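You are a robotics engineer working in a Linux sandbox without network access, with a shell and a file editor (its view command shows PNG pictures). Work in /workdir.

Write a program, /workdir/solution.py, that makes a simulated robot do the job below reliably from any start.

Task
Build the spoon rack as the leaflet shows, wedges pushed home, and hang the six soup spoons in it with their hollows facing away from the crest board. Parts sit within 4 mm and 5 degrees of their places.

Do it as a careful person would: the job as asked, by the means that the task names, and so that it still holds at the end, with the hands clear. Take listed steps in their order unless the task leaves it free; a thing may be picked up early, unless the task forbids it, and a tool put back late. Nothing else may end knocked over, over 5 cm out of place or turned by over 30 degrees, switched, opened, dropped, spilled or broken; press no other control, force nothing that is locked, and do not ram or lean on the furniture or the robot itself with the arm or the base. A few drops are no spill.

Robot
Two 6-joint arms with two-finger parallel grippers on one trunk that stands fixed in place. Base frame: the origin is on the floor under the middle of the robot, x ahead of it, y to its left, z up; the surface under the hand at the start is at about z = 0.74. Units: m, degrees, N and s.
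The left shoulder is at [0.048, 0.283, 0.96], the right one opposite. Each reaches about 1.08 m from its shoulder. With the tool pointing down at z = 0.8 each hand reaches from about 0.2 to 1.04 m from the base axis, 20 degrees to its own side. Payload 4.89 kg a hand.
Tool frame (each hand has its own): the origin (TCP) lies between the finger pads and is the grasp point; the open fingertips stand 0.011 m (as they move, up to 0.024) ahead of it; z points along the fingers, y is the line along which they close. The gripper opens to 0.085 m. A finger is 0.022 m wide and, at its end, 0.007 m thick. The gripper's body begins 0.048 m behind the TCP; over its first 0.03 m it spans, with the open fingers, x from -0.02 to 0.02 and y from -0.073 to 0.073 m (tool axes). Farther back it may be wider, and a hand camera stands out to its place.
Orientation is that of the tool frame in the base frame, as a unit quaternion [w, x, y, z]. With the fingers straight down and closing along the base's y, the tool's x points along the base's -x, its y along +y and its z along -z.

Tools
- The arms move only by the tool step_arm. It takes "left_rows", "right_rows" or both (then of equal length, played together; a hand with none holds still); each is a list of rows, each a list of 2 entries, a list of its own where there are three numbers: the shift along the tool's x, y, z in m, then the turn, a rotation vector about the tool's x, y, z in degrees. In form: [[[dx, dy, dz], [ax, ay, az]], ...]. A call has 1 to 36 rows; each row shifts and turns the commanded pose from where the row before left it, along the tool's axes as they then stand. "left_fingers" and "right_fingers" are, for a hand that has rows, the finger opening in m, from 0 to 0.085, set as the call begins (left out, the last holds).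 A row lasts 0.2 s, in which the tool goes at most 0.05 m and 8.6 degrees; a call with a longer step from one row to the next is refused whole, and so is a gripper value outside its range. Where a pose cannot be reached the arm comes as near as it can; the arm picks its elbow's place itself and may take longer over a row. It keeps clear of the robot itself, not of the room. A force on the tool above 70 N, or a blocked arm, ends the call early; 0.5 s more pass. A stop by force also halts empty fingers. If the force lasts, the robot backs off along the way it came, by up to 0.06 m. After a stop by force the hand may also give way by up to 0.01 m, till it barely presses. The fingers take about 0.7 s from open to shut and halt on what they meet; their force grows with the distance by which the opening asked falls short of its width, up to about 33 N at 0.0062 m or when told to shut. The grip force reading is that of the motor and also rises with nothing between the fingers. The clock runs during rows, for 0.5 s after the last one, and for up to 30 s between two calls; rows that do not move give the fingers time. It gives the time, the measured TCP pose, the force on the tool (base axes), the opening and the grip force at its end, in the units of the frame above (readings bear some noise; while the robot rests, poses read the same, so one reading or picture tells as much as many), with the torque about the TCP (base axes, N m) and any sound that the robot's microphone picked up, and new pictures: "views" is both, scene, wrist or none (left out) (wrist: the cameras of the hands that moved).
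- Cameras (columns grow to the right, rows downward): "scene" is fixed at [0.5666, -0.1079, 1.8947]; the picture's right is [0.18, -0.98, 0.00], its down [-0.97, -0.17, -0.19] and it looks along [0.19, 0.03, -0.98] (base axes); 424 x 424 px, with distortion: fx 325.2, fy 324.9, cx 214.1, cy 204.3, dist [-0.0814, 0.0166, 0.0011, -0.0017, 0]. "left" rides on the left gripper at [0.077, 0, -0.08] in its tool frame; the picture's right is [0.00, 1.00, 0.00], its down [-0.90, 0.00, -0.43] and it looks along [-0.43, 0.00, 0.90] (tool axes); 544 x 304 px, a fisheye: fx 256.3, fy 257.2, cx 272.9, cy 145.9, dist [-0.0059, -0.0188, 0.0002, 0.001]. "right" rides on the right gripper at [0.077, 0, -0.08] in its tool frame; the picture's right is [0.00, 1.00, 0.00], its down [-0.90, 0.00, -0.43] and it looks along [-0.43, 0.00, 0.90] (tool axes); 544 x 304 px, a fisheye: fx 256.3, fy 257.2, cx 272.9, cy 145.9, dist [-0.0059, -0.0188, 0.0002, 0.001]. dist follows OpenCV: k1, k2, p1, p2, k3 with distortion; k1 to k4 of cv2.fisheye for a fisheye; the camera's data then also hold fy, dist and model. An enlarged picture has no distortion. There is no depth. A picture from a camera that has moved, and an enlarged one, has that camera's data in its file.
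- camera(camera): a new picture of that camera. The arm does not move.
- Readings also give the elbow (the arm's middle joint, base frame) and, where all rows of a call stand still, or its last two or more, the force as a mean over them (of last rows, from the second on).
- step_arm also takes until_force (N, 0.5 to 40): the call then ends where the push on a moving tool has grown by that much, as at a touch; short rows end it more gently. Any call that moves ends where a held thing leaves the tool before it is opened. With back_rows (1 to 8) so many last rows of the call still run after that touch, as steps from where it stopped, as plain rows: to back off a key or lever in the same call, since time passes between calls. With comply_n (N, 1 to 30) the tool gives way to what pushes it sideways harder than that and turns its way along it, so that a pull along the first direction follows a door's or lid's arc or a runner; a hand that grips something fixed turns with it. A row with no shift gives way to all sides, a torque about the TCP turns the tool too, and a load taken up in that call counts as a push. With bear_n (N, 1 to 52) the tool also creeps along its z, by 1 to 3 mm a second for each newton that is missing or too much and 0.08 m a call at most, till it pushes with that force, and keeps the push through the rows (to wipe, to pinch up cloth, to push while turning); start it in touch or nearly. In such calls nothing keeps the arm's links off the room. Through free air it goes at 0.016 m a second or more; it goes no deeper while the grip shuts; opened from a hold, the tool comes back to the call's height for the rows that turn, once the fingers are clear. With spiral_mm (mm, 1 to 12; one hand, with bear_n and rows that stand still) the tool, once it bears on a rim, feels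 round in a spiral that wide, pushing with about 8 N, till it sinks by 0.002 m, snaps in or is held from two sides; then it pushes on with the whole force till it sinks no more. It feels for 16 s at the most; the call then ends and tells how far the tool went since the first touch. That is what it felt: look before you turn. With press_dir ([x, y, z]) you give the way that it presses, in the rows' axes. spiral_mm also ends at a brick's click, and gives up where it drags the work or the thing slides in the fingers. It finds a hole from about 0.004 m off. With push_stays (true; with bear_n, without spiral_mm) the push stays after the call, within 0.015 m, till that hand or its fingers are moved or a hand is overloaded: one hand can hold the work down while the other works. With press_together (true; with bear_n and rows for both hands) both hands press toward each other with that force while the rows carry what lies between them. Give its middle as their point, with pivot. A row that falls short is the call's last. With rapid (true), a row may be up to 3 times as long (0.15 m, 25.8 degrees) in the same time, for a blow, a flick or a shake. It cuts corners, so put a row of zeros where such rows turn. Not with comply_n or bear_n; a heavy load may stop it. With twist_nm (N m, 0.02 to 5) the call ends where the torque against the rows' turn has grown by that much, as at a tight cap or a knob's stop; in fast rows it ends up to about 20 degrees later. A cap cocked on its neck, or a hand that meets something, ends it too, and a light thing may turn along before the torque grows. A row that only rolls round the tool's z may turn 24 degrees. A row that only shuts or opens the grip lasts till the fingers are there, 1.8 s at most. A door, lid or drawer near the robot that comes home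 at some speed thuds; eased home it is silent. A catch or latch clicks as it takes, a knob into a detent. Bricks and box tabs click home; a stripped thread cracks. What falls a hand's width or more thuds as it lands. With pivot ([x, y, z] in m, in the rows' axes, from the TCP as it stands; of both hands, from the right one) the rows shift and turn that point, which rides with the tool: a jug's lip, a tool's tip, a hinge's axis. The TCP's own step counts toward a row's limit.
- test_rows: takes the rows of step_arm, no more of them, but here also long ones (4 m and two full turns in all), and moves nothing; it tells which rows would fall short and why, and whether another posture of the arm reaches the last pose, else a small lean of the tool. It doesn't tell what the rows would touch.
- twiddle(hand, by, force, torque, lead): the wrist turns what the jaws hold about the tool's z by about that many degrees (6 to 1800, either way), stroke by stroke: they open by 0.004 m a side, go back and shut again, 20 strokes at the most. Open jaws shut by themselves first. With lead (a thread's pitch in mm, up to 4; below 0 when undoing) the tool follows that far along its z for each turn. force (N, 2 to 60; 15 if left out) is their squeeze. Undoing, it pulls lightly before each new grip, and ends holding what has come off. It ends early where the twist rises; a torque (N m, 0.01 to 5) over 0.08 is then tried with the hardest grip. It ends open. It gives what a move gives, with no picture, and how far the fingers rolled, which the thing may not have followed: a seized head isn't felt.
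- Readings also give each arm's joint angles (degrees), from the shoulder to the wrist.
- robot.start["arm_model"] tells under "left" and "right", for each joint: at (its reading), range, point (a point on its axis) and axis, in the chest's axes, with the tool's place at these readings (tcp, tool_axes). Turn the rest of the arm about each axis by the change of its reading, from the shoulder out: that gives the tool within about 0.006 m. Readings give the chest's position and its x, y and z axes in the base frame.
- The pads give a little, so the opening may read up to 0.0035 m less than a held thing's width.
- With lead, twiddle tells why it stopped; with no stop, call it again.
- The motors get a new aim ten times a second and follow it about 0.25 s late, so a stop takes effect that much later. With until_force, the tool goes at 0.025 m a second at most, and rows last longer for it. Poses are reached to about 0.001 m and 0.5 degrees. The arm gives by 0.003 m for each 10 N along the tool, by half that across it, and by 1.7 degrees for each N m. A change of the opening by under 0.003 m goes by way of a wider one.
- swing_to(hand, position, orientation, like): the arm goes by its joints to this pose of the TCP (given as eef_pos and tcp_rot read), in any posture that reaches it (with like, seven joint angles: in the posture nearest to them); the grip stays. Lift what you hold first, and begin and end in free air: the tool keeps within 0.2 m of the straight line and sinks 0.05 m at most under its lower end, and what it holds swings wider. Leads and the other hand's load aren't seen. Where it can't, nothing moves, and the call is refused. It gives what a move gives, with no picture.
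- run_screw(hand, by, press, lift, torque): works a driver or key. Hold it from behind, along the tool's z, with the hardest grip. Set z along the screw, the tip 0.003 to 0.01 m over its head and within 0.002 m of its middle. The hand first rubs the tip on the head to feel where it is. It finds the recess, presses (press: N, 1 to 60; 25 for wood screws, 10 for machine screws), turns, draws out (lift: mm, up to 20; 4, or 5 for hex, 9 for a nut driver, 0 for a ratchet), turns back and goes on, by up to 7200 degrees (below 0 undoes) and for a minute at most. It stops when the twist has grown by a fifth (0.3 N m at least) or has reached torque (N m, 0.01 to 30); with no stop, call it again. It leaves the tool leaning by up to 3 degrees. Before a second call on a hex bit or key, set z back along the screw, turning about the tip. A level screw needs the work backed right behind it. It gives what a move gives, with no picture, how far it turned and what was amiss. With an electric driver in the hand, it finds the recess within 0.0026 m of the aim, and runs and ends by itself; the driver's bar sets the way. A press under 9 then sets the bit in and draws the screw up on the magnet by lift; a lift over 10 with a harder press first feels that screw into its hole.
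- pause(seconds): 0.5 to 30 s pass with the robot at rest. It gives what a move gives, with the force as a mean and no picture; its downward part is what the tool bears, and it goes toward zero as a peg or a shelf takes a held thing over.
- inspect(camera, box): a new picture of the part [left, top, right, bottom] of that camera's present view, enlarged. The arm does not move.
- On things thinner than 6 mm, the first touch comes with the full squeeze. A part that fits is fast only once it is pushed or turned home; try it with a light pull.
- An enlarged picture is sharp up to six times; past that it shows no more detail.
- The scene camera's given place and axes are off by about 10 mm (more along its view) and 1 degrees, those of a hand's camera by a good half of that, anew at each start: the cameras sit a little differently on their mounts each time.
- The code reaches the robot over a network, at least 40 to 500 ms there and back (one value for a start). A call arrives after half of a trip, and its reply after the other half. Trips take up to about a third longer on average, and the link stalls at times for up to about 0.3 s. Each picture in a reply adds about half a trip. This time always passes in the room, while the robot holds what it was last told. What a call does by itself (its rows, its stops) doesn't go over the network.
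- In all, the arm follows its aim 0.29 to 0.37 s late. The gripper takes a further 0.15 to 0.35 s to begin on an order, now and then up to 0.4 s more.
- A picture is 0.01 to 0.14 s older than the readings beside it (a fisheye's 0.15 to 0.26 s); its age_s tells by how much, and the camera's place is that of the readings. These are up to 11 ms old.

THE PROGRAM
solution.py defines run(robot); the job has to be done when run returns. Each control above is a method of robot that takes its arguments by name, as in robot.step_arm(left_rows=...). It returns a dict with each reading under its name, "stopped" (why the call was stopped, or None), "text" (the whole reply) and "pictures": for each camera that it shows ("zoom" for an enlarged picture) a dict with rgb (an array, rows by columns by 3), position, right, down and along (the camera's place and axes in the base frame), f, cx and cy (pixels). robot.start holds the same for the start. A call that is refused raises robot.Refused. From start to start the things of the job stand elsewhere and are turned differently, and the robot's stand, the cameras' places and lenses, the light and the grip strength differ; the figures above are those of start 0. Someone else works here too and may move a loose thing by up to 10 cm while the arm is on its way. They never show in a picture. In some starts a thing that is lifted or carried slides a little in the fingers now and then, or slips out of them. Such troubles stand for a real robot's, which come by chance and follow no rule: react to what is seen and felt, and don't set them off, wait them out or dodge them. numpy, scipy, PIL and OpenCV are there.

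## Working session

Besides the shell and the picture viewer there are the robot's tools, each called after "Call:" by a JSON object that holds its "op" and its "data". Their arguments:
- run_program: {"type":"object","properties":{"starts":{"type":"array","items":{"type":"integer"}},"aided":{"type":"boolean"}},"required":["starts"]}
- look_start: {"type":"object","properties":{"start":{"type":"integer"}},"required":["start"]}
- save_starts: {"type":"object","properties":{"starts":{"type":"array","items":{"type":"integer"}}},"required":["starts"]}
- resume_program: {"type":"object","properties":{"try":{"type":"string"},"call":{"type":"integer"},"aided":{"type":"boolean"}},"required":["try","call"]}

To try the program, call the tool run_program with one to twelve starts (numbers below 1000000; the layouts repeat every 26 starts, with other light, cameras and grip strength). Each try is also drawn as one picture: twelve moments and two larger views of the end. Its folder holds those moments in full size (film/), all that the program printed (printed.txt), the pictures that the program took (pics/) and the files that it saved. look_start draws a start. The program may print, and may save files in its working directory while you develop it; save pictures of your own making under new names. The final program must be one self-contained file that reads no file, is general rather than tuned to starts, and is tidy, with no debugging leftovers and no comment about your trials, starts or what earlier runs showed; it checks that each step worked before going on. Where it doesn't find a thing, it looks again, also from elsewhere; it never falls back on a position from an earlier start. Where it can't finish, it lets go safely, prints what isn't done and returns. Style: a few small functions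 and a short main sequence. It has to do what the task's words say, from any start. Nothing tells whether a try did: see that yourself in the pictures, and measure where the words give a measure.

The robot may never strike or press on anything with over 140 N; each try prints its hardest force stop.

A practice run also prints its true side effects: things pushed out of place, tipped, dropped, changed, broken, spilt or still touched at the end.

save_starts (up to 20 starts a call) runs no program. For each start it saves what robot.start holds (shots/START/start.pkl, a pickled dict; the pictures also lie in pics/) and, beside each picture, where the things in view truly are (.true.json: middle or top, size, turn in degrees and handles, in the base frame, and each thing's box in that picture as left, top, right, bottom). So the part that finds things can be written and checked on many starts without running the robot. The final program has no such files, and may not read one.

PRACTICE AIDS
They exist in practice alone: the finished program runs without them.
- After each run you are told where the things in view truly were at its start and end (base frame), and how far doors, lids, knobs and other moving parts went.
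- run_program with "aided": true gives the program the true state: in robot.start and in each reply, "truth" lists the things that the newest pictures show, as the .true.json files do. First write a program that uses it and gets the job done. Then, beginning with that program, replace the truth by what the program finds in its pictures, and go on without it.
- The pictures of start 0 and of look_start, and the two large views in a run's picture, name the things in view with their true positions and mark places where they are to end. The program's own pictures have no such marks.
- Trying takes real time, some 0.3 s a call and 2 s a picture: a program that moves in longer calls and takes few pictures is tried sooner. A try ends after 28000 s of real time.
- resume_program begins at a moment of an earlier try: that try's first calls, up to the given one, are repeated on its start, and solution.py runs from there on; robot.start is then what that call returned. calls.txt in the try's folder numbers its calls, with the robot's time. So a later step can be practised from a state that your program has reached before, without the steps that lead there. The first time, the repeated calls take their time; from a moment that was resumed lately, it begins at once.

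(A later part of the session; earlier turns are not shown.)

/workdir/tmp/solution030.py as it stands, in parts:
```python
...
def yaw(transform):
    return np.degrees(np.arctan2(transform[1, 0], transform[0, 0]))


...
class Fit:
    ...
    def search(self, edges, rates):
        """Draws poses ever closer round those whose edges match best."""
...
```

View /workdir/tmp/a.png

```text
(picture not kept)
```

```bash
cd /workdir; for s in 155 161 165 164; do echo == $s; grep -E "TRUE rack: sp|- grasp short" runs/029_start$s/log.txt | awk '/grasp short/{f=1} f' | grep -v "14[45]\." | uniq | cut -c1-170; done; grep -n "Seat(" -A2 src/60_plans.py | head -40; grep -n "class Seat" -A22 src/60_plans.py
```

```text
== 155
 - grasp short cherry spoon right w25 at[33  0 -3] lean10 tw0 bank0 cam[ 1. -0.] cost 0.0 to seat #663 cpu204
  TRUE rack: sp[ 55.3 -40.   99. ] y71 t80
 - grasp short cherry spoon right w25 at[36  0  0] lean30 tw0 bank0 cam[ 1. -0.] cost 0.3 to seat #690 cpu207
  TRUE rack: sp[ 55.3 -40.   99. ] y72 t80 sp[-54.7 -40.1  99. ] y97 t75
 - grasp short cherry spoon right w15 at[89  0 -6] lean16 tw0 bank-12 cam[-1.  0.] cost 34.5 to [ 735.6 -185.3  149.9] #716 cpu212
  TRUE rack: sp[ 55.3 -40.   99. ] y72 t80 sp[-54.7 -40.1  99. ] y97 t75
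 - grasp short cherry spoon right w24 at[35  0 -2] lean16 tw0 bank-12 cam[-1.  0.] cost 34.5 to [ 806.6 -251.7  117.6] #772 cpu276
 - grasp short cherry spoon right w25 at[35  0 -1] lean20 tw0 bank0 cam[ 1. -0.] cost 1.4 to seat #787 cpu279
  TRUE rack: sp[  0.3 -41.   99. ] y103 t80 sp[ 55.3 -40.   99. ] y72 t80 sp[-54.7 -40.1  99. ] y96 t75
== 161
 - grasp short cherry spoon right w25 at[33  0 -3] lean10 tw0 bank0 cam[ 1. -0.] cost 0.0 to seat #467 cpu102
  TRUE rack: sp[ 54.7 -40.1  98. ] y78 t85
 - grasp short cherry spoon right w25 at[36  0  0] lean30 tw0 bank0 cam[ 1. -0.] cost 0.3 to seat #494 cpu105
  TRUE rack: sp[ 54.7 -40.1  98. ] y79 t85 sp[-55.3 -39.   99. ] y97 t73
 - grasp short cherry spoon right w24 at[38  0  3] lean32 tw25 bank12 cam[-1.  0.] cost 11.2 to [714.9 111.3  48.3] #526 cpu112
  TRUE rack: sp[ 54.7 -40.1  98. ] y79 t85 sp[-55.3 -39.   99. ] y97 t73
 - grasp short cherry spoon right w25 at[33  0 -5] lean0 tw0 bank0 cam[ 1. -0.] cost 37.5 to [ 744.2  119.7 -173. ] #565 cpu153
 - grasp short cherry spoon left w25 at[35  0 -1] lean20 tw0 bank0 cam[ 1. -0.] cost 0.8 to seat #580 cpu156
  TRUE rack: sp[ 54.7 -40.1  98. ] y80 t85 sp[ -0.3 -40.   98. ] y95 t80 sp[-55.3 -40.   99. ] y97 t74
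== 165
 - grasp short cherry spoon right w25 at[36  0  0] lean30 tw0 bank0 cam[ 1. -0.] cost 2.6 to seat #458 cpu135
  TRUE rack: sp[ 55.7 -39.   99. ] y88 t73
 - grasp short cherry spoon right w25 at[36  0  0] lean30 tw0 bank0 cam[ 1. -0.] cost 0.3 to seat #491 cpu142
  TRUE rack: sp[ 55.7 -39.   99. ] y88 t73
 - grasp short cherry spoon right w25 at[36  0  0] lean30 tw0 bank0 cam[ 1. -0.] cost 0.4 to seat #529 cpu178
  TRUE rack: sp[ 55.7 -39.   99. ] y89 t74 sp[-54.4 -40.1  99. ] y91 t74
 - grasp short cherry spoon right w17 at[61  0 -2] lean16 tw25 bank0 cam[ 1. -0.] cost 6.1 to [ 750.2   78.6 -160.5] #552 cpu184
  TRUE rack: sp[ 55.7 -39.   99. ] y89 t74 sp[-54.4 -40.1  99. ] y91 t74
 - grasp short cherry spoon right w25 at[33  0 -3] lean10 tw0 bank0 cam[ 1. -0.] cost 6.0 to [ 750.2   78.6 -160.5] #590 cpu220
 - grasp short cherry spoon left w25 at[35  0 -1] lean20 tw0 bank0 cam[ 1. -0.] cost 0.8 to seat #606 cpu222
  TRUE rack: sp[ 55.7 -39.   99. ] y89 t74 sp[  0.6 -40.   99. ] y93 t76 sp[-54.4 -40.1  99. ] y91 t74
== 164
 - grasp short cherry spoon right w25 at[35  0 -1] lean20 tw0 bank0 cam[-1.  0.] cost 3.0 to [678.9 102.9  71. ] #441 cpu129
 - grasp short cherry spoon left w25 at[33  0 -3] lean10 tw0 bank0 cam[ 1. -0.] cost 0.0 to seat #498 cpu186
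  TRUE rack: sp[ 55. -40.  98.] y87 t81
 - grasp short cherry spoon right w25 at[33  0 -3] lean10 tw0 bank0 cam[ 1. -0.] cost 0.0 to seat #522 cpu189
  TRUE rack: sp[ 55. -40.  98.] y87 t81 sp[-55. -40.  98.] y98 t83
 - grasp short cherry spoon right w17 at[64  0  1] lean32 tw25 bank0 cam[-1.  0.] cost 6.3 to [ 953.8 -365.3  -90.9] #543 cpu195
 - grasp short cherry spoon right w25 at[33  0 -3] lean10 tw0 bank0 cam[ 1. -0.] cost 1.0 to seat #558 cpu197
  TRUE rack: sp[ 55. -40.  99.] y87 t81 sp[ -0. -41.  98.] y89 t80 sp[-55. -40.  98.] y98 t83
115:SEATS = ([Seat("a side", SIDE, pose(x), Z, 20) for x in (SPAN, -SPAN)]
116:         + [Seat("the lower shelf", SHELF, pose(0, LOW_Y, 94), Z, 35),
117:            Seat("the upper shelf", SHELF, pose(0, HIGH_Y, 144), Z, 35)]
118:         + [Seat("a wedge", WEDGE, pose(end * 98.5, y, z, rz=90 + 90 * end), end * X, 30.5, 14.5, 3)
119-            for y, z in ((LOW_Y, 106), (HIGH_Y, 156)) for end in (1, -1)]
120:         + [Seat("the crest board", CREST, pose(0, CREST_Y, 150), Z, 40)]
121:         + [Seat(name, shape, hanging(x, y, z), Z, mouth, short, 3, spare)
122-            for name, shape, y, z, mouth in (("a long spoon", LONG_SPOON, HIGH_Y, 205, 92),
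123-                                             ("a short spoon", SHORT_SPOON, LOW_Y, 138.5, 64))
96:class Seat:
97-    """A place in the rack: the part's pose there, and the direction it comes from.
98-
99-    The part enters its opening the distance mouth before that pose, and is pushed on with this force till it is short
100-    of it. There the fingers open by spare. A wedge comes with its tip dipped, so that it can be set on the shelf.
101-    """
102-
103-    def __init__(self, name, shape, where, out, mouth, short=0, force=10, spare=10):
104-        self.name, self.shape, self.pose, self.out, self.depth = name, shape, where, out, mouth - short
105-        self.release = shifted(where, out * short) @ pose(24, 0, -6, ry=6 * (shape is WEDGE)) @ pose(-24, 0, 6)
106-        self.force, self.spare, self.beyond = force, spare, 0 if short else 5
107-        self.stage = out * (self.depth + 28) + Z * 12 * (shape is WEDGE)
108-        self.pecks = [(0, 0)] + [np.multiply(sign, shifts) for shifts in PECKS[shape] for sign in (1, -1)]
109-
110-
111-def hanging(x, y, z):
112-    return frame((x, y - 1, z), X, -Y)
113-
114-
115-SEATS = ([Seat("a side", SIDE, pose(x), Z, 20) for x in (SPAN, -SPAN)]
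116-         + [Seat("the lower shelf", SHELF, pose(0, LOW_Y, 94), Z, 35),
117-            Seat("the upper shelf", SHELF, pose(0, HIGH_Y, 144), Z, 35)]
118-         + [Seat("a wedge", WEDGE, pose(end * 98.5, y, z, rz=90 + 90 * end), end * X, 30.5, 14.5, 3)
```

```bash
cd /workdir && awk '/== fill 14/{f=1} f' runs/029_start165/log.txt | awk '/- insert/{f=1} f' | head -30 | cut -c1-220; grep -n "def spoon" -A32 src/20_shapes.py; grep -n "def fit_seated" -A16 src/*.py
```

```text
 - insert  #613 cpu223
     carry z [43, 59, 82, 86, 94, 106, 100, 108, 165, 216, 218]
     l #614 t1585 n22   at [811.9 -83.8 966.6] err [ 0.4 -0.1  0.1] 0.3 F [0.5 0.3 0.1] w24.9   
 - peck 0 0 #614 cpu223
   fit short cherry spoon [196] sup 0.71 seen 87 [-1.1 -0.4 -0.2  0.3  1.6 -0.5] TRUE-belief [ 0.2  0.4 -0.5] yaw 71.2 tilt 90/89 
   fit foot+ [196] sup 0.79 seen 547 [-0.1  0.2  0.  -0.   0.   0.1] TRUE-belief [-0.4  0.  -0. ] yaw -0.5 tilt 0/0 
     l #616 t1588 n6  {'until_force': 5} at [812.  -83.9 945.3] err [ 0.7 -0.2 -1.1] 0.2 F [ 0.6 -0.4  0.2] w24.9   
     carry z [190, 189, 188, 186, 185, 183, 182, 181, 179, 178]
     l #617 t1591 n10  {'until_force': 3} at [812.  -83.6 932. ] err [ 0.7  0.1 -0.4] 0.2 F [ 1.1 -0.2 -0.1] w24.9   
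     carry z [176, 172, 168, 164, 160, 157, 153, 149, 145, 141, 137, 133]
     l #618 t1597 n24  {'until_force': 3} at [813.3 -83.4 885.9] err [ 2.   0.3 -0. ] 0.2 F [ 0.2 -0.2  0.1] w24.9   
     l #619 t1598 n1 open 40.0  at [813.3 -83.5 885.9] err [ 2.   0.2 -0. ] 0.2 F [ 0.5 -0.5  0.2] w40.7   
     l #620 t1600 n4   at [776.7 -85.2 899. ] err [ 3.1  0.1 -0.4] 0.2 F [0.4 0.3 0. ] w40.7   
 - verify short cherry spoon #621 cpu223
     l #622 t1606 n25   at [ 484.9  508.4 1117.7] err [ 1.5 -1.3  0.9] 0.4 F [ 0.1 -0.3 -0.1] w40.7   
     r #623 t1610 n12   at [ 819.9 -131.9  980.4] err [-0.  -1.6  0.2] 0.4 F [-0.2  0.1 -0.9] w47.9   
   fit foot+ [197, 198] sup 0.77 seen 1472 [ 0.3 -0.3 -0.  -0.   0.  -0. ] TRUE-belief [-0.2  0.3 -0. ] yaw -0.4 tilt 0/0 
   fit short cherry spoon [197, 198] sup 0.62 seen 194 [ -0.5   0.2  -1.    2.9 -13.6   1.2] TRUE-belief [-0.2  0.2  0.1] yaw -0.8 tilt 76/76 
   fit short cherry spoon [197, 198] sup 0.60 seen 193 [  4.    0.1  -0.4   3.5 -13.3   1.3] TRUE-belief [ 0.4  0.2 -1.4] yaw -1.2 tilt 76/77 
   fit short cherry spoon [197, 198] sup 0.43 seen 189 [ 3.3  0.5 -1.4  3.7 -8.3  0.4] TRUE-belief [-0.6  0.5 -8.1] yaw 1.8 tilt 76/82 
   fit short cherry spoon [197, 198] sup 0.45 seen 189 [ 2.1  0.6 -0.5  2.1 -5.4  0.3] TRUE-belief [  0.3   0.6 -15.3] yaw 0.9 tilt 76/85 
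  TRUE rack: sp[ 55.7 -39.   99. ] y89 t74 sp[  0.6 -40.   99. ] y93 t76 sp[-54.4 -40.1  99. ] y91 t74
 - verify side #624 cpu224
     r #625 t1614 n9   at [ 859.5 -210.5  971.8] err [-0.8 -0.8 -0.1] 0.2 F [-0.7  0.3 -0.7] w47.9   
   fit foot+ [199] sup 0.80 seen 663 [ 0.   0.  -0.  -0.   0.  -0.1] TRUE-belief [-0.2  0.3 -0. ] yaw -0.3 tilt 0/0 
     r #627 t1618 n9   at [ 864.7 -270.7  939.3] err [0.9 0.4 0.4] 0.2 F [-0.2 -0.1 -0.3] w47.9   
   fit foot+ [199, 200] sup 0.77 seen 1521 [-0.1  0.1  0.  -0.   0.   0. ] TRUE-belief [-0.2  0.2 -0. ] yaw -0.4 tilt 0/0 
   fit side [199, 200] sup 0.81 seen 328 [-0.   0.2  0.4  0.1  0.2  0.1] TRUE-belief [ 0.4  0.  -0.4] yaw -0.5 tilt 0/0 
   fit side [199, 200] sup 0.81 seen 328 [ 0.   0.2 -5.6  0.1  0.2  0.1] TRUE-belief [ 0.4  0.1 -0.4] yaw -0.5 tilt 0/0 
   fit side [199, 200] sup 0.62 seen 362 [-0.3  0.4 -3.1  0.2  0.4  0.1] TRUE-belief [ 0.2 -0.2 -9. ] yaw -0.5 tilt 0/0 
116:def spoon_outline(radius, stem):
117-    """Outline with the bowl's middle at the origin and the handle along x."""
118-    return [mirrored(stem + [tuple(heading(a)[:2] * (radius + 1.5 * (a > 90), radius)) for a in range(70, 180, 10)]
119-                     + [(-radius - 1.5, 0)])]
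120-
121-
122-def tenon(y, z):
123-    return [(y + 13, z), (y + 13, z + 32.5), (y + 10.5, z + 35), (y - 10.5, z + 35), (y - 13, z + 32.5), (y - 13, z)]
124-
125-
126-SPAN, LOW_Y, HIGH_Y, CREST_Y = 100, -40, 14.5, 56
127-FOOT = Shape("foot", "oak", [box(250, 148, corner=7)], 22, [box(10.6, 80.8, x) for x in (-SPAN, SPAN)],
128-             pose(z=-11), two_ended=True)
129-SIDE = Shape("side", "oak",
130-             [[(-66, 0), (-40, 0), (-40, -18.5), (-38.5, -20), (38.5, -20), (40, -18.5), (40, 0), (70, 0), (70, 190),
131-               (62.5, 190), (60.5, 188), (60.5, 165), (51.5, 165), (51.5, 188), (49.5, 190), (42.3, 190), (42.3, 138),
132-               *tenon(HIGH_Y, 138), (-15.5, 138), (-15.5, 88), *tenon(LOW_Y, 88), (-66, 88)]],
133-             10, [box(12, 13.5, LOW_Y, 106.3), box(12, 13.5, HIGH_Y, 156.3)], frame((0, 0, 0), Z, X))
134-SHELF = Shape("shelf", "oak", [box(270, 44, corner=4)], 12,
135-              [box(11.5, 27.3, x) for x in (-SPAN, SPAN)] + [box(20.3, 14.1, x) for x in (-55, 0, 55)], two_ended=True)
136-WEDGE = Shape("wedge", "walnut", [mirrored([(24, 3.9), (-24, 7)])], 12)
137-CREST = Shape("crest board", "oak",
138-              [[(-125, 0), (-108, 0), (-105.8, 2.5), (-105.8, 15), (-94.2, 15), (-94.2, 2.5), (-92, 0), (92, 0),
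139-                (94.2, 2.5), (94.2, 15), (105.8, 15), (105.8, 2.5), (108, 0), (125, 0)]
140-               + [(x, 88 - 23 * (x / 125) ** 2) for x in np.linspace(125, -125, 21)]],
141-              8, plane=frame((0, 0, 0), Z, -Y), two_ended=True)
142-LONG_SPOON = Shape("long ash spoon", "ash",
143-                   spoon_outline(23, [(146.5, 0), (146, 5), (143.5, 7.3), (139, 8), (115, 7.5), (75, 6), (48, 4.9),
144-                                      (41, 5.2), (35, 6.8), (30, 9.8), (23, 14.8), (15, 19.3)]), 12, bowl=23)
145-SHORT_SPOON = Shape("short cherry spoon", "cherry",
146-                    spoon_outline(20.5, [(102.2, 0), (101.7, 4.6), (99.5, 6.8), (95, 7.4), (75, 6.9), (50, 5.4),
147-                                         (37, 4.7), (31, 5.3), (27, 7.3), (23, 10.5), (19, 14), (13, 17.5)]),
148-                    12, bowl=20.5)
src/70_survey.py:182:def fit_seated(room, thing, seat, views):
src/70_survey.py-183-    """Fits a part that is thought to be in a seat, or to stand a little out of it."""
src/70_survey.py-184-    starts = [shifted(thing.pose, room.rack[0].pose[:3, :3] @ seat.out * far) for far in (0, 6, 12, 18)]
src/70_survey.py-185-    return best_fit(room, [thing], views, starts, PLAY.get(thing.shape, (2, 2, 2, 1, 1, 1)))
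src/70_survey.py-186-
src/70_survey.py-187-
src/70_survey.py-188-def reclaim(room, seat, views):
src/70_survey.py-189-    """Counts a part that was lost from sight as put in, if the views show it in the seat it was meant for."""
src/70_survey.py-190-    thing = Thing(seat.shape, room.rack[0].pose @ seat.pose)
src/70_survey.py-191-    fit = fit_seated(room, thing, seat, nearest(views, thing, 3))
src/70_survey.py-192-    if fit.support > 0.65 and fit.seen > 35:
src/70_survey.py-193-        thing.pose, thing.seat = thing.origin, seat
src/70_survey.py-194-        room.things, room.rack = room.things + [thing], room.rack + [thing]
src/70_survey.py-195-
src/70_survey.py-196-
src/70_survey.py-197-def empty_seats(room, seats):
src/70_survey.py-198-    return [seat for seat in seats if all(thing.seat is not seat for thing in room.rack)]
```

```bash
cd /workdir && sed -n 1,30p src/60_plans.py; sed -n 121,215p src/60_plans.py; grep -n "def nudges" -A26 src/60_plans.py; cat src/55_views.py
```

```text
# ---------------------------------------------------------------- how to hold a part and where to put it

class Grip:
    """A way to hold a part: the fingers come from above and close along the part's axis "across" at a spot.

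    With lying, the spot lies under the part and the fingertips stay just above it. Fingers that are twisted about z or
    banked about x turn the part as they shut, so that the tool's pose in the part's frame goes from pose to hold.
    A rough grip only serves to move a part aside.
    """

    def __init__(self, spot, across, width, spare, lean, sign, twist, bank, lying, rough, cost):
        along, (cosine, sine, _), middle = np.cross(across, Z), heading(lean), np.array(spot) * (1, 1, 0)
        z = along * sine - Z * cosine
        tip = along * 13 * sine * abs(sine) + Z * (1 + 11 * abs(sine)) if lying else 13 * z
        self.hold = frame(spot + tip - z * fingertip(width), sign * across, z)
        self.pose = pose(*middle, rz=twist) @ pose(rx=bank) @ pose(*-middle) @ self.hold
        self.width, self.bank, self.rough = width, bank, rough
        self.opening = min(width / heading(twist)[0] + 24 * abs(np.tan(np.radians(twist))) + spare, 85)
        self.cost = cost + (lean / 57) ** 2 + (twist / 25) ** 2 + (bank / 16) ** 2 + rough


def grips(spots, across, width, spare, leans, twists=(0,), banks=(0,), lying=True, rough=False, far=np.inf):
    """All grips at these spots; a spot costs more the farther it is from the first, 1 at the distance far."""
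    return [Grip(spot, across, width, spare, *angles, lying, rough, (norm(np.subtract(spot, spots[0])) / far) ** 2)
            for spot, *angles in itertools.product(spots, leans, (1, -1), twists, banks)]


def rough_grips(*places):
    """Rough grips across a part that lies along x: for each x, the width there and the most bank.

         + [Seat(name, shape, hanging(x, y, z), Z, mouth, short, 3, spare)
            for name, shape, y, z, mouth in (("a long spoon", LONG_SPOON, HIGH_Y, 205, 92),
                                             ("a short spoon", SHORT_SPOON, LOW_Y, 138.5, 64))
            for x, short, spare in ((55, 20, 21), (-55, 20, 21), (0, 11, 15))])


def strains(room, things, shape, tools, lift, wanted=True):
    """How hard it is to come to these tool poses (by place and grip) and to lift a part off there.

    The costs are given by place, hand and grip, and are infinite for what is impossible or not wanted.
    """
    costs = np.full((len(tools), 2, tools.shape[1]), np.inf)
    for index, hand in enumerate(room.hands):
        place, grip = np.nonzero(np.broadcast_to(wanted, costs.shape)[:, index] & hand.lens.calibrated)
        tool = tools[place, grip]
        joints = hand.joints(np.stack([tool, shifted(tool, 4 * Z), tool @ pose(z=-BACK), shifted(tool, lift)], 1))
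        slack = hand.slack(joints).min(-1)
        place, grip, joints, slack = (array[slack > 0] for array in (place, grip, joints, slack))
        gaps = hand.clearance(joints, GRIPS[shape].bulks[grip, None], things)
        cost = (np.maximum(20 - slack, 0) / 10) ** 2 + np.maximum((0, 5, 15, 15) - gaps, 0) @ (0, 0.5, 0.1, 0.1)
        costs[place, index, grip] = np.where((gaps > (0.2, 1.5, 6, 6)).all(1), cost, np.inf)
    return costs


def taking(room, things, thing):
    """The cost of taking a thing up from among these things, by hand and grip; a bank may only offset its roll."""
    known, others = GRIPS[thing.shape], [other for other in things if other is not thing]
    held = np.array([[hand.load is thing and grip is hand.grasp for grip in known.each] for hand in room.hands])
    if held.any():
        return np.where(held, 0, np.inf)
    tools, rolled = thing.pose @ known.poses, roll(thing.pose)
    tried = sum(8 * np.exp(-remoteness(tools, miss) / 40) for miss in room.misses)
    wanted = abs(known.banks + rolled) + abs(known.banks) < abs(rolled) + 8
    return known.costs + tried + strains(room, others, thing.shape, tools[None], LIFT, wanted)[0]


def seating(room, things, seat, site, wanted=True):
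    """The cost of putting a part in its seat with the foot at this site, by the part's turn, hand and grip."""
    known = GRIPS[seat.shape]
    tools = np.array([site @ seat.release @ turn @ known.holds for turn in seat.shape.turns])
    return strains(room, things, seat.shape, tools, site[:3, :3] @ seat.stage, wanted & ~known.rough)


def floor_plan(room, things, clutter=True):
    """The distance on the bench to these things, and to the clutter and the edges of the working area."""
    taken = room.layers[-1][0].values < 0
    taken[:-CORNER[1] // CELL] = taken[:, :-CORNER[0] // CELL] = taken[-1] = taken[:, -1] = True
    taken = np.uint8(taken & clutter)
    for thing in things:
        outline = (carry(inv(room.bench) @ thing.pose, thing.shape.balls[:, :3])[:, :2] - CORNER) / CELL
        cv2.fillConvexPoly(taken, cv2.convexHull(np.int32(np.rint(outline))), 1)
    return Field(taken > 0, CORNER, CELL)


def floor_gaps(room, plan, shape, places):
    """The least distance in a floor plan for a part at each of these places."""
    local, points = inv(room.bench) @ places, [*shape.balls[::2, :3], shape.centre]
    return functools.reduce(np.minimum, (plan(local[..., :2, :3] @ point + local[..., :2, 3]) for point in points))


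def free_spots(room, things, shape):
    """Poses at which a part can lie on the bench, and a cost for each that has little room around it."""
    draws = np.random.default_rng(0).uniform((55, 60, 0), (420, room.length, 360), (6000, 3))
    spots = np.array([room.bench @ pose(x, y, shape.thick / 2, rz=angle) for x, y, angle in draws])
    gaps = floor_gaps(room, floor_plan(room, things), shape, spots)
    chosen = np.argsort(np.maximum(18 - gaps, 0), kind="stable")[:np.clip((gaps > 18).sum(), 150, 700)]
    return spots[chosen], np.interp(gaps[chosen], (8, 18, 36), (8, 2.25, 0), np.inf)


class Move:
    """A thing, the hand and the grip for it, and where it is to go: into a seat with a turn, or else to a spot."""

    def __init__(self, room, thing, costs, targets, seat=None):
        target, hand, grip = np.unravel_index(costs.argmin(), costs.shape)
        self.cost, self.thing, self.seat, self.target = costs.min(), thing, seat, targets[target]
        self.hand, self.grip = room.hands[hand], GRIPS[thing.shape].each[grip]


def direct_move(room, thing, seat):
    take = taking(room, room.things, thing) + (np.inf if thing.awry else 0)
    put = seating(room, room.without(thing), seat, room.rack[0].pose, np.isfinite(take))
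    way = remoteness(room.rack[0].pose @ seat.pose @ thing.shape.turns, thing.pose, 0) / 200
    return Move(room, thing, take + put + (way - way.min())[:, None, None], thing.shape.turns, seat)


def relay_move(room, seat, things, thing):
    """A move to a free spot among these things from which the part can best go on to the seat.

    An overturned part is turned back on the way, or else is brought to where that can be done.
    """
    known, others = GRIPS[thing.shape], [other for other in things if other is not thing]
    site = next(other.pose for other in things if other.shape is FOOT)
    take, (spots, cramped) = taking(room, room.things, thing), free_spots(room, things, thing.shape)

    def reaching(places, tools, costs):
255:def nudges(room, hand, thing, lever):
256-    """Ways to push a small part sideways with the shut fingertips, at this share of its radius from its middle.
257-
258-    It then swings about a point beyond its middle. Gives the cost, the hand, the tool's first pose and its shift.
259-    """
260-    others, shape = room.without(thing), thing.shape
261-    spot, pivot = carry(thing.pose, shape.centre + np.outer((lever, -1 / 3 / lever), shape.radius * X))
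262-    tools = shifted(TOUCHES, spot - 3 * Z)
263-    tools = tools[elbowroom(hand, tools, others) > 1]
264-    for side, run, far in itertools.product((1, -1), (20, 38), (2, 14, 34)) if len(tools) else ():
265-        way = heading(yaw(thing.pose) + 90 * side)
266-        turns = np.linspace(0, side * np.sign(lever) * np.degrees(np.arctan((far + 11) / norm(spot - pivot))), 6)
267-        places = np.array([pose(*pivot, rz=turn) @ shifted(thing.pose, -pivot) for turn in turns])
268-        swept = room.clearance(placed(shifted(places, 5 * Z), shape.balls), hand, others)
269-        gaps = np.min([elbowroom(hand, shifted(tools, way * gone + Z * up), others if gone > 0 else room.things)
270-                       for gone, up in ((-run, 25), (-run, 3), (far / 2, 3), (far, 3), (far, 25))], 0)
271-        if swept.min() > min(swept[0], 0) - 2 and gaps.max() > 2 and abs(turns[-1]) < 40:
272-            middles = np.array([thing.centre, carry(places[-1], shape.centre)])
273-            astray = norm(middles, axis=1) + np.maximum(60 - carry(inv(room.bench), middles)[:, :2].min(1), 0)
274-            cost = min(taking(room, others, Thing(shape, places[-1])).min(), 30) + (astray[1] - astray[0]) / 20
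275-            yield cost + 10 / gaps.max(), hand, shifted(tools[gaps.argmax()], -run * way), (run + far) * way
276-
277-
278-def facing(room, where):
279-    """The foot's pose, end for end if need be, such that the rack will face the front of the bench."""
280-    return max((where @ turn for turn in FOOT.turns), key=lambda site: site[:3, 1] @ room.bench[:3, 0])
281-
# ---------------------------------------------------------------- where to look from

def vantages(hand, target, distance, taken, wanted):
    """Free tool poses, with costs, whose camera faces the target and differs by wanted degrees from those taken."""
    ways = [Z] + [heading(a) * np.cos(up) + Z * np.sin(up)
                  for up in np.radians((72, 56, 40)) for a in range(0, 360, 30)]
    cameras = np.array([frame(target + way * distance, heading(spin + 7), -way)
                        for way in ways for spin in range(0, 360, 30)])
    tools = cameras @ inv(MOUNT)
    joints = hand.joints(tools)
    costs = norm((joints - hand.joints(hand.aim)) * (2, 1, 0.5, 0.7, 1, 0.5), axis=1) / 8 + 25 * (1 + cameras[:, 2, 2])
    for view in taken:
        sideways = np.degrees(np.arccos(np.clip(cameras[:, :3, 2] @ unit(target - view.eye), -1, 1)))
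        turned = np.degrees(Rotation.from_matrix(view.tool[:3, :3].T @ tools[:, :3, :3]).magnitude())
        costs += np.maximum(wanted - np.minimum(sideways, 45) - np.maximum(turned - 45, 0) * (wanted > 45), 0)
    for thing in hand.room.things:
        if thing is not hand.load and thing.distance(target) > 15:
            costs += 60 * np.repeat(thing.hides(target[None].repeat(len(ways), 0), cameras[::12, :3, 3]), 12)
    free = (hand.clearance(joints, hand.bulk()) > 18) & (hand.slack(joints) > 5)
    return [(cost, hand, tool) for cost, tool in zip(costs[free], tools[free])]


def look_at(hands, target, distance, taken=(), wanted=45):
    """A view of the target from about this distance, with the handiest of the hands."""
    for farther in (1, 1.4, 1.9):
        options = [option for hand in hands for option in vantages(hand, target, distance * farther, taken, wanted)]
        for _, hand, tool in sorted(options, key=lambda option: option[0])[:3]:
            poses = hand.route(tool)
            if poses:
                hand.go(tool, poses=poses)
                return hand.look()
    raise Trouble("no place to look from")
```

```bash
cd /workdir && cat src/50_hands.py; sed -n 1,60p src/10_geometry.py; grep -n "def gripper_balls" -B8 -A22 src/40_arms.py; grep -n "^PLAY" -A2 src/*.py
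```

```text
BACK, LIFT = 40, 34 * Z


class Hand(Arm):
    """An arm with its gripper and camera. aim is the pose last commanded, tool the one last read.

    load is the thing it holds, grasp the grip used for it, and hold the load's pose in the tool's frame.
    """

    def __init__(self, robot, room, name):
        super().__init__(name)
        self.robot, self.room, self.load, self.grasp, self.hold = robot, room, None, None, None
        self.lens = Lens(robot.start["pictures"][name])
        self.read(robot.start)
        self.aim, self.halt = self.tool, ""
        self.wait_at(self.tool)

    def wait_at(self, rest):
        """Makes this the pose in which the hand waits while the other works; idle fills the arm there."""
        balls = np.r_[self.chain(self.joints(rest))[1], placed(rest, gripper_balls(85))]
        self.rest, self.idle = rest, balls[balls[:, 3] > 20]

    def read(self, reply):
        self.reply, self.tool = reply, pose(*np.array(reply[self.name + "_eef_pos"]) * 1000)
        self.tool[:3, :3] = Rotation.from_quat(np.roll(reply[self.name + "_tcp_rot"], -1)).as_matrix()
        self.width, self.force = reply[self.name + "_grip_width"] * 1000, np.array(reply[self.name + "_force"])
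        if self.load:
            self.load.pose = self.tool @ self.hold

    def bulk(self, opening=0):
        """Balls in the tool's frame that fill the gripper, opened at least this far, and its load."""
        own = gripper_balls(max(opening, self.width))
        return np.r_[own, placed(self.hold, self.load.shape.balls)] if self.load else own

    def clearance(self, joints, bulk, things=None):
        """The least gap to the room, with these things in it, for each posture; -100 for one that is impossible."""
        able, things = self.slack(joints) > -4, things or self.room.without(self.load)
        gaps, bulk = np.full(able.shape, -100.0), np.broadcast_to(bulk, able.shape + bulk.shape[-2:])
        for first in range(0, able.sum(), 400):
            batch = tuple(index[first:first + 400] for index in np.nonzero(able))
            tools, links = self.chain(joints[batch])
            balls = np.concatenate([links, placed(tools, bulk[batch])], -2)
            gaps[batch] = np.where(folded(tools, links), -100, self.room.clearance(balls, self, things))
        return gaps

    def follow(self, poses, opening=None, **options):
        """Commands these poses one after the other; tells whether the arm stopped on the way."""
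        if opening is not None:
            options[self.name + "_fingers"] = float(np.clip(opening, 0, 85)) / 1000
        for first in range(0, len(poses), 36):
            path = np.array([self.aim, *poses[first:first + 36]])
            steps = [numbers(step) for step in inv(path[:-1]) @ path[1:]]
            rows = [[(step[:3] / 1000).tolist(), step[3:].tolist()] for step in steps]
            self.read(self.robot.step_arm(**{self.name + "_rows": rows}, **options))
            self.aim = path[-1]
            self.halt = self.reply["stopped"] or ("out of reach" if "out of reach" in self.reply["text"] else "")
            if self.halt:
                passed = [path[0]] + [p for a, b in zip(path, path[1:]) for p in between(a, b, 0.5, 0.5)]
                self.aim = min(passed, key=lambda p: np.dot(apart(p, self.tool), (1, 3)))
            if "now the measured one" in self.halt or "out of reach" in self.halt:
                self.aim = self.tool
            if self.load and (self.width < 3 or "left the" in self.halt):
                lost, self.load = self.load, None
                lost.pose = lost.origin
                self.room.dropped.add(lost.shape)
                self.grip(self.grasp.opening)
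                raise Trouble(f"the {lost.shape.name} slipped out of the {self.name} hand")
            if self.halt:
                return True
        return False

    def shift(self, vector, step=15, **options):
        """A straight move from the commanded pose; tells whether it was stopped."""
        return self.follow(between(self.aim, shifted(self.aim, vector), step), **options)

    def settle(self, goal, within=0.8, tip=pose()):
        """Corrects the aim till the tool, or a tip that it carries, is at a near goal; tells whether it was stopped."""
        for share in (1, 0.7, 0.6, 0.6, 0.6, 0.6):
            error = numbers(inv(self.tool @ tip) @ goal @ tip)
            if norm(error[:3]) < within and norm(error[3:]) < 0.7 * within:
                break
            if self.follow(between(self.aim, self.aim @ tip @ pose(*error * share) @ inv(tip), 4, 2), until_force=5):
                return True
        return False

    def grip(self, opening):
        self.follow([self.aim], opening)

    def adopt(self, thing, grip):
        """Takes a thing on which the fingers have shut as the load; the pads have squared and centred it."""
        miss = numbers(inv(thing.pose @ grip.pose) @ self.tool)
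        self.load, self.grasp, self.hold = thing, grip, inv(grip.hold @ pose(miss[0], 0, miss[2], ry=miss[4]))

    def release(self, opening):
        """Lets go and draws back along the fingers."""
        self.load = None
        self.grip(opening)
        self.shift(-BACK * self.aim[:3, 2], 10)

    def waypoints(self, ends):
        """Postures through which a way between two tool poses may lead: theirs, and more above and around them.

        With a load there are also postures that hold it low over the bench, between them or along its front.
        """
        own, random = self.joints(ends), np.random.default_rng(0)
        backed = [self.joints(tools) for tools in (ends @ pose(z=-50), shifted(ends, 50 * Z), shifted(ends, 120 * Z))]
        spread = random.uniform(0.2, 1.3, (200, 1))
        drawn = own[0] + (own[1] - own[0]) * random.choice((0, 0.5, 1), (200, 1))
        drawn += spread * (random.normal(size=(200, 6)) * (12, 12, 20, 25, 20, 30) - 20 * RAISE)
        nodes = np.concatenate([own, *backed, *(own - angle * RAISE for angle in (5, 12, 22, 36)), drawn])
        if not self.load:
            return nodes
        turned, gone = np.clip(random.uniform(-0.4, 1.2, (2, 200, 1)), 0, 1)
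        tools = self.chain(own[0] + (own[1] - own[0]) * turned)[0]
        first, last = (ends @ self.hold)[:, :3] @ np.r_[self.load.shape.centre, 1]
        shifts = first + (last - first) * gone + random.normal(size=(200, 3)) * 70 * random.random((200, 1))
        depths = carry(inv(self.room.bench), shifts[::2])[:, 0]
        shifts[::2] += np.outer(random.uniform(50, 150, 100) - depths, self.room.bench[:3, 0])
        shifts -= (tools @ self.hold)[:, :3] @ np.r_[self.load.shape.centre, 1]
        lowest = placed(tools @ self.hold, self.load.shape.balls)[..., 2].min(1)
        shifts[:, 2] = BENCH + 28 + random.exponential(60, 200) - lowest
        return np.r_[nodes, self.joints(shifted(tools, shifts))]

    def risks(self, joints, plan):
        """How bad a fall of the load would be at these postures: from high, out of reach, on things in the plan."""
        if not self.load:
            return np.zeros(len(joints))
        points = placed(inv(self.room.bench) @ self.chain(joints)[0] @ self.hold, self.load.shape.balls[::3])[..., :3]
        middle = points.mean(1)
        return (np.maximum(points[..., 2].min(1) - 40, 0) / 25 + np.maximum(80 - middle[:, :2].min(1), 0) / 8
                + np.maximum(middle[:, 0] - 320, 0) / 25 + (plan(middle) < 25))

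    def route(self, goal, opening=0):
        """Tool poses along a short and safe free way to the goal, or None; it may be narrow only near its ends."""
        bulk, ends = self.bulk(opening), np.array([self.aim, goal])
        tight = self.clearance(self.joints(ends), bulk)
        margin = 13 if self.load and self.load.shape in FOOTPRINTS else 26
        plan = self.load and floor_plan(self.room, self.room.without(self.load))

        def free(joints):
            far = np.stack([remoteness(self.chain(joints)[0], end) for end in ends], 1)
            needed = (tight - 2 + 0.2 * np.maximum(far - 40, 0)).min(1)
            return self.clearance(joints, bulk) >= np.minimum(needed, margin)

        nodes = self.waypoints(ends)
        nodes = nodes[free(nodes)]
        risks, places = self.risks(nodes, plan) / 2, self.chain(nodes)[0][:, :3, 3]
        lengths, risks, legs = spatial.distance.cdist(nodes, nodes), risks + risks[:, None], {}
        tolls, untried = np.full(lengths.shape, 8.0), np.ones(lengths.shape, bool)
        for attempt in range(600 if tight[1] > 5 else 0):
            caution = 0.5 ** (attempt / 140) ** 2
            distances, onward = csgraph.dijkstra(lengths * (1 + caution * risks) + tolls, True, 1, True)
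            if np.isinf(distances[0]):
                break
            way = [0]
            while way[-1] != 1:
                way.append(onward[way[-1]])
            for a, b in set(zip(way, way[1:])) - set(legs):
                leg = np.linspace(nodes[a], nodes[b], int(max(abs(nodes[b] - nodes[a]) / (1, 1, 1, 2, 2, 4))) + 2)
                blocked = [*leg[::6][~free(leg[::6])]] or [*leg[~free(leg)]]
                legs[a, b], both = leg, ([a, b], [b, a])
                untried[both], risks[both], tolls[both] = False, self.risks(leg, plan).mean(), np.inf if blocked else 8
                if blocked:
                    tolls += 20 * untried * (passing(places, self.chain(blocked[len(blocked) // 2])[0][:3, 3]) < 40)
            cost = (lengths * (1 + caution * risks) + tolls)[way[:-1], way[1:]].sum()
            if cost <= distances[0] * (1.05 + attempt / 300):
                return self.paced(np.concatenate([legs[leg] for leg in zip(way, way[1:])]), bulk)
        return None

    def paced(self, joints, bulk):
        """Tool poses along these postures, one for each row, closer together where the way is narrow."""
        tools = self.chain(joints)[0]
        steps = remoteness(tools[1:], tools[:-1])
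        gone = np.r_[0, np.cumsum(steps)]
        pace = np.min(np.clip(0.7 * self.clearance(joints, bulk), 7, 46) + 0.3 * abs(gone - gone[:, None]), 1)
        turns = remoteness(tools[1:], tools[:-1], 0) / 16
        time = np.r_[0, np.cumsum(np.maximum(turns, steps / pace[1:]) + 1e-6)]
        times = np.linspace(0, time[-1], int(time[-1]) + 2)[1:]
        return list(self.chain(np.stack([np.interp(times, time, angles) for angles in joints.T], 1))[0])

    def go(self, goal, opening=None, poses=None, **options):
        """Moves to the goal through free air, with the other arm out of the way; tells whether a touch stopped it."""
        poses = poses or self.route(goal, opening or 0)
        if not poses:
            raise Trouble(f"no free way for the {self.name} arm")
        for other in self.room.hands:
            if other is not self and not other.resting():
                other.go(other.rest)
        poses = [p for a, b in zip([self.aim] + poses, poses) for p in between(a, b, 49, 8.4)]
        if self.follow(poses, opening, **options) and not options:
            raise Trouble(f"the {self.name} arm was stopped: {self.halt}")
        self.aim = self.aim @ pose(*numbers(inv(self.aim) @ self.tool) / 2)
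        return bool(self.halt)

    def resting(self):
        return max(apart(self.aim, self.rest)) < 8

    def withdraw(self):
        """Chooses a place to wait at that is well clear of the wall, and goes there."""
        postures = np.array([(pan, -12, 105, 95, 90, 0.0) for pan in range(-30, 61, 15)])
        rest = self.chain(postures[np.argmax(np.minimum(self.clearance(postures, self.bulk()), 50))])[0]
        self.go(rest)
        self.wait_at(rest)

    def look(self):
        """A picture from the hand's camera at rest."""
        self.follow([self.aim], views="wrist")
        return self.view(self.reply["pictures"][self.name])

    def view(self, picture):
        view = View(picture, self.lens, self.tool[:3, 3], gripper_balls(self.width)[:-4])
        self.tool = view.tool
        if self.load:
            self.load.pose = self.tool @ self.hold
        return view


class Room:
    """The bench, whose frame lies at its front right corner with x to the back, and all that stands on it.

    length is how far to the left the work reaches, wall how far to the right of the bench the arms may go. Of the
    things, rack lists the foot and what is built on it, and stock the stand and what is in it. misses lists the
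    tool poses at which a grip has failed, and dropped holds the shapes of which one has fallen.
    """

    def __init__(self, robot):
        self.things, self.rack, self.stock, self.layers, self.misses, self.dropped = [], [], [], [], [], set()
        self.hands = [Hand(robot, self, name) for name in ("left", "right")]
        self.bench, self.length, self.wall = pose(z=BENCH), None, -30

    def without(self, *things):
        return [thing for thing in self.things if thing not in things]

    def standing(self):
        """All things but the parts that lie about and their rests."""
        return [thing for thing in self.things if thing.seat or thing.shape not in (*LOOSE, *UNDERLAYS)]

    def working(self):
        return [hand for hand in self.hands if hand.lens.calibrated]

    def loads(self):
        return [hand.load for hand in self.hands if hand.load]

    def clearance(self, balls, hand, things):
        """For each set of balls the least gap to the bench, the things, the wall at the right and the other arm.

        The arm's links, whose balls are the largest, need more room over the bench than the gripper.
        """
        points, radii = balls[..., :3].reshape(-1, 3), balls[..., 3].ravel()
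        local = carry(inv(self.bench), points)
        gaps = local[:, 2].copy()
        for field, height in self.layers:
            near = local[:, 2] - radii < height + 60
            gaps[near] = np.minimum(gaps[near], extruded(field(local[near]), local[near, 2] - height))
        gaps -= 15 * (radii > 45)
        low = np.flatnonzero(local[:, 2] - radii < 330)
        for thing, far in zip(things, spatial.distance.cdist([thing.centre for thing in things] + [X], points[low])):
            near = low[far - radii[low] < thing.shape.radius + 40]
            if len(near):
                gaps[near] = np.minimum(gaps[near], thing.distance(points[near]))
        gaps = np.minimum(gaps, local[:, 1] + self.wall)
        idle, = (other.idle for other in self.hands if other is not hand)
        near = np.all((points > idle[:, :3].min(0) - 220) & (points < idle[:, :3].max(0) + 220), 1)
        to_idle = spatial.distance.cdist(points[near], idle[:, :3]) - idle[:, 3]
        gaps[near] = np.minimum(gaps[near], to_idle.min(1) - 45)
        return (gaps - radii).reshape(balls.shape[:-1]).min(-1)
"""Builds the spoon rack and hangs the six spoons in it.

Lengths are in mm and angles in degrees; a pose is a 4 x 4 matrix. The rack's frame lies in the middle of
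the foot's top, with x along the foot, y towards the crest board and z up.
"""
import functools
import itertools

import cv2
import numpy as np
from numpy.linalg import inv, norm
from scipy import ndimage, optimize, spatial
from scipy.sparse import csgraph
from scipy.spatial.transform import Rotation

X, Y, Z = np.eye(3)
BENCH = 740


class Trouble(Exception):
    """A step did not work."""


# ---------------------------------------------------------------- poses

def pose(x=0, y=0, z=0, rx=0, ry=0, rz=0):
    """The pose with this origin and rotation vector."""
    result = np.eye(4)
    result[:3, :3] = Rotation.from_rotvec([rx, ry, rz], degrees=True).as_matrix()
    result[:3, 3] = x, y, z
    return result


def frame(origin, y, z):
    """The pose with this origin and z axis whose y axis is nearest to y."""
    z = unit(z)
    x = unit(np.cross(y, z))
    result = np.eye(4)
    result[:3] = np.column_stack([x, np.cross(z, x), z, origin])
    return result


def numbers(transform):
    """The six numbers that pose() makes this transform from."""
    return np.r_[transform[:3, 3], Rotation.from_matrix(transform[:3, :3]).as_rotvec(degrees=True)]


def unit(vector):
    return vector / np.maximum(norm(vector, axis=-1, keepdims=True), 1e-9)


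def heading(angle):
    return np.array([np.cos(np.radians(angle)), np.sin(np.radians(angle)), 0])


def carry(transform, points):
    return np.asarray(points) @ transform[:3, :3].T + transform[:3, 3]


def shifted(transform, shift):
5-RAISE = np.array([0, 1, 0, 1, 0, 0])
6-
7-
8-def fingertip(opening):
9-    """How far the fingertips stand ahead of the tool's origin."""
10-    return np.sqrt(57 ** 2 - (opening / 2 - 5) ** 2) - 33
11-
12-
13:def gripper_balls(opening):
14-    """Balls (x, y, z, radius) in the tool's frame that fill the fingers and their links, then the rest."""
15-    half, tip, swing = opening / 2, fingertip(opening), opening / 85
16-    knuckle, elbow = np.array([half + 25, tip - 51]), np.array([55 + 7 * swing, -64 - 23 * swing])
17-    finger = [(x, half + y, tip, 0) for x in (-11, 11) for y in (0, 7)]
18-    finger += [(x, half + 3.5, tip - 3.5, 3.5) for x in (-7.5, 0, 7.5)]
19-    finger += [(x, half + 6.8, tip - z, 6.8) for x in (-5, 5) for z in (12, 21, 30)]
20-    finger += [(x, half + 9, tip - 44, 9) for x in (-11, 0, 11)] + [(x, *knuckle, 9) for x in (-6, 6)]
21-    finger += [(0, *(knuckle + (elbow - knuckle) * t), 14) for t in (0.5, 1)] + [(0, 22, -69, 22)]
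22-    body = [(0, 0, -69, 22), (0, 0, -112, 44), (0, 0, -150, 45), (0, 0, -195, 50),
23-            (-42, 0, -94, 20), (-42, 0, -112, 20), (81, 0, -99, 25), (56, 0, -112, 16)]
24-    return np.array(finger + [(x, -y, z, r) for x, y, z, r in finger] + body, float)
25-
26-
27-def placed(poses, balls):
28-    """The balls carried by each of the poses."""
29-    points = balls[..., :3] @ np.swapaxes(poses[..., :3, :3], -1, -2) + poses[..., None, :3, 3]
30-    return np.concatenate([points, np.broadcast_to(balls[..., 3:], points.shape[:-1] + (1,))], -1)
31-
32-
33-def folded(tools, links):
34-    """Whether the gripper's knuckles or camera come too near the arm's own forearm and wrist."""
35-    bulges = placed(tools, np.array([(0, 62, -87, 14), (0, -62, -87, 14), (-42, 0, -94, 20), (81, 0, -99, 25)]))
src/70_survey.py:11:PLAY = {WEDGE: (3, 1, 1, 1, 1, 2), CREST: (5, 2, 2, 1, 3, 1), **dict.fromkeys(SPOONS, (4, 3, 3, 3, 6, 3))}
src/70_survey.py-12-LOOSE = {SHELF: 2, LONG_SPOON: 3, SHORT_SPOON: 3, **dict.fromkeys(RESTS, 1), WEDGE: 4}
src/70_survey.py-13-COUNTS = {SIDE: 2, CREST: 1, **LOOSE}
```

```bash
cd /workdir && grep -n "def elbowroom" -A6 src/60_plans.py; grep -n "^TOUCHES" -A3 src/60_plans.py; cat > tmp/x3.py <<'E'
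import glob,re,numpy as np
R=[]
for f in glob.glob('runs/02[149]_start*/log.txt'):
    g=[];on=False
    for l in open(f):
        if l.startswith(' - ') or l.startswith('=='): on='verify' in l and 'spoon' in l
        m=re.search(r'fit (\w+) \w+ spoon \[\d+, \d+\] sup ([\d.]+) seen (\d+) \[(.*?)\] TRUE-belief \[(.*?)\] yaw.* tilt (\d+)/(\d+)',l) if on else None
        if m: g.append((float(m[2]),int(m[3]),m[1]=='long',int(m[6]),int(m[7]),*map(float,m[5].split())))
        elif g:
            R.append(max(g)); g=[]
R=np.array(R); R=R[(R[:,0]>.5)&(R[:,1]>35)]
for k in (0,1):
    r=R[R[:,2]==k]; e=r[:,3]-r[:,4]
    print(k,len(r),'err',np.unique(e,return_counts=True),'\n true',np.unique(r[:,3],return_counts=True),'\n pos',r[:,5:].mean(0),r[:,5:].std(0))
E
python tmp/x3.py
```

```text
249:def elbowroom(hand, tools, things):
250-    """For each tool pose, the least gap to these things with the fingers shut; less if it is barely reached."""
251-    joints = hand.joints(tools)
252-    return np.minimum(hand.clearance(joints, gripper_balls(0), things), hand.slack(joints) + 3)
253-
254-
255-def nudges(room, hand, thing, lever):
88:TOUCHES = np.array([pose(rz=angle) @ pose(ry=180 + lean) @ pose(11 * np.sign(lean), 0, -fingertip(0))
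89-                    for angle in range(0, 360, 8) for lean in np.outer((10, 25, 34, 40, 46, 52), (1, -1)).ravel()])
90-# Shifts along the fingers' pads and across them, to either side, at which a part feels for its opening.
91-PECKS = {SIDE: [(0, 0.8), (2.5, 0), (0, 1.6), (5, 0), (0, 2.4)], WEDGE: [(0, 1.4), (0, 2.8)],
0 202 err (array([-15., -13., -12., -10.,  -9.,  -8.,  -7.,  -6.,  -5.,  -4.,  -3.,
        -2.,  -1.,   0.,   1.,   2.,   3.,   4.]), array([ 1,  4,  2,  2,  5,  3,  1,  7,  8,  8,  2, 14, 20, 57, 43, 18,  5,
        2])) 
 true (array([73., 74., 75., 76., 77., 78., 79., 80., 81., 82., 83., 84., 85.,
       86., 87., 90.]), array([ 8, 13, 15, 18,  4, 12, 11, 17, 23, 24, 10, 10, 15,  9, 11,  2])) 
 pos [ 0.2990099  -0.27574257 -0.78069307] [1.39290956 1.20405902 4.6410964 ]
1 256 err (array([-8., -5., -4., -3., -2., -1.,  0.,  1.,  2.,  3.,  4.,  5.]), array([  1,   2,   1,   4,  10,  43, 107,  71,  10,   5,   1,   1])) 
 true (array([80., 81., 82., 83., 84., 85., 86., 87., 88., 89., 90., 91., 92.,
       94.]), array([ 3,  6,  2,  2, 10, 14,  5,  8, 22, 54, 65, 51,  9,  5])) 
 pos [ 0.31835937 -0.128125   -1.20390625] [1.22955739 1.09211932 2.97837   ]
```

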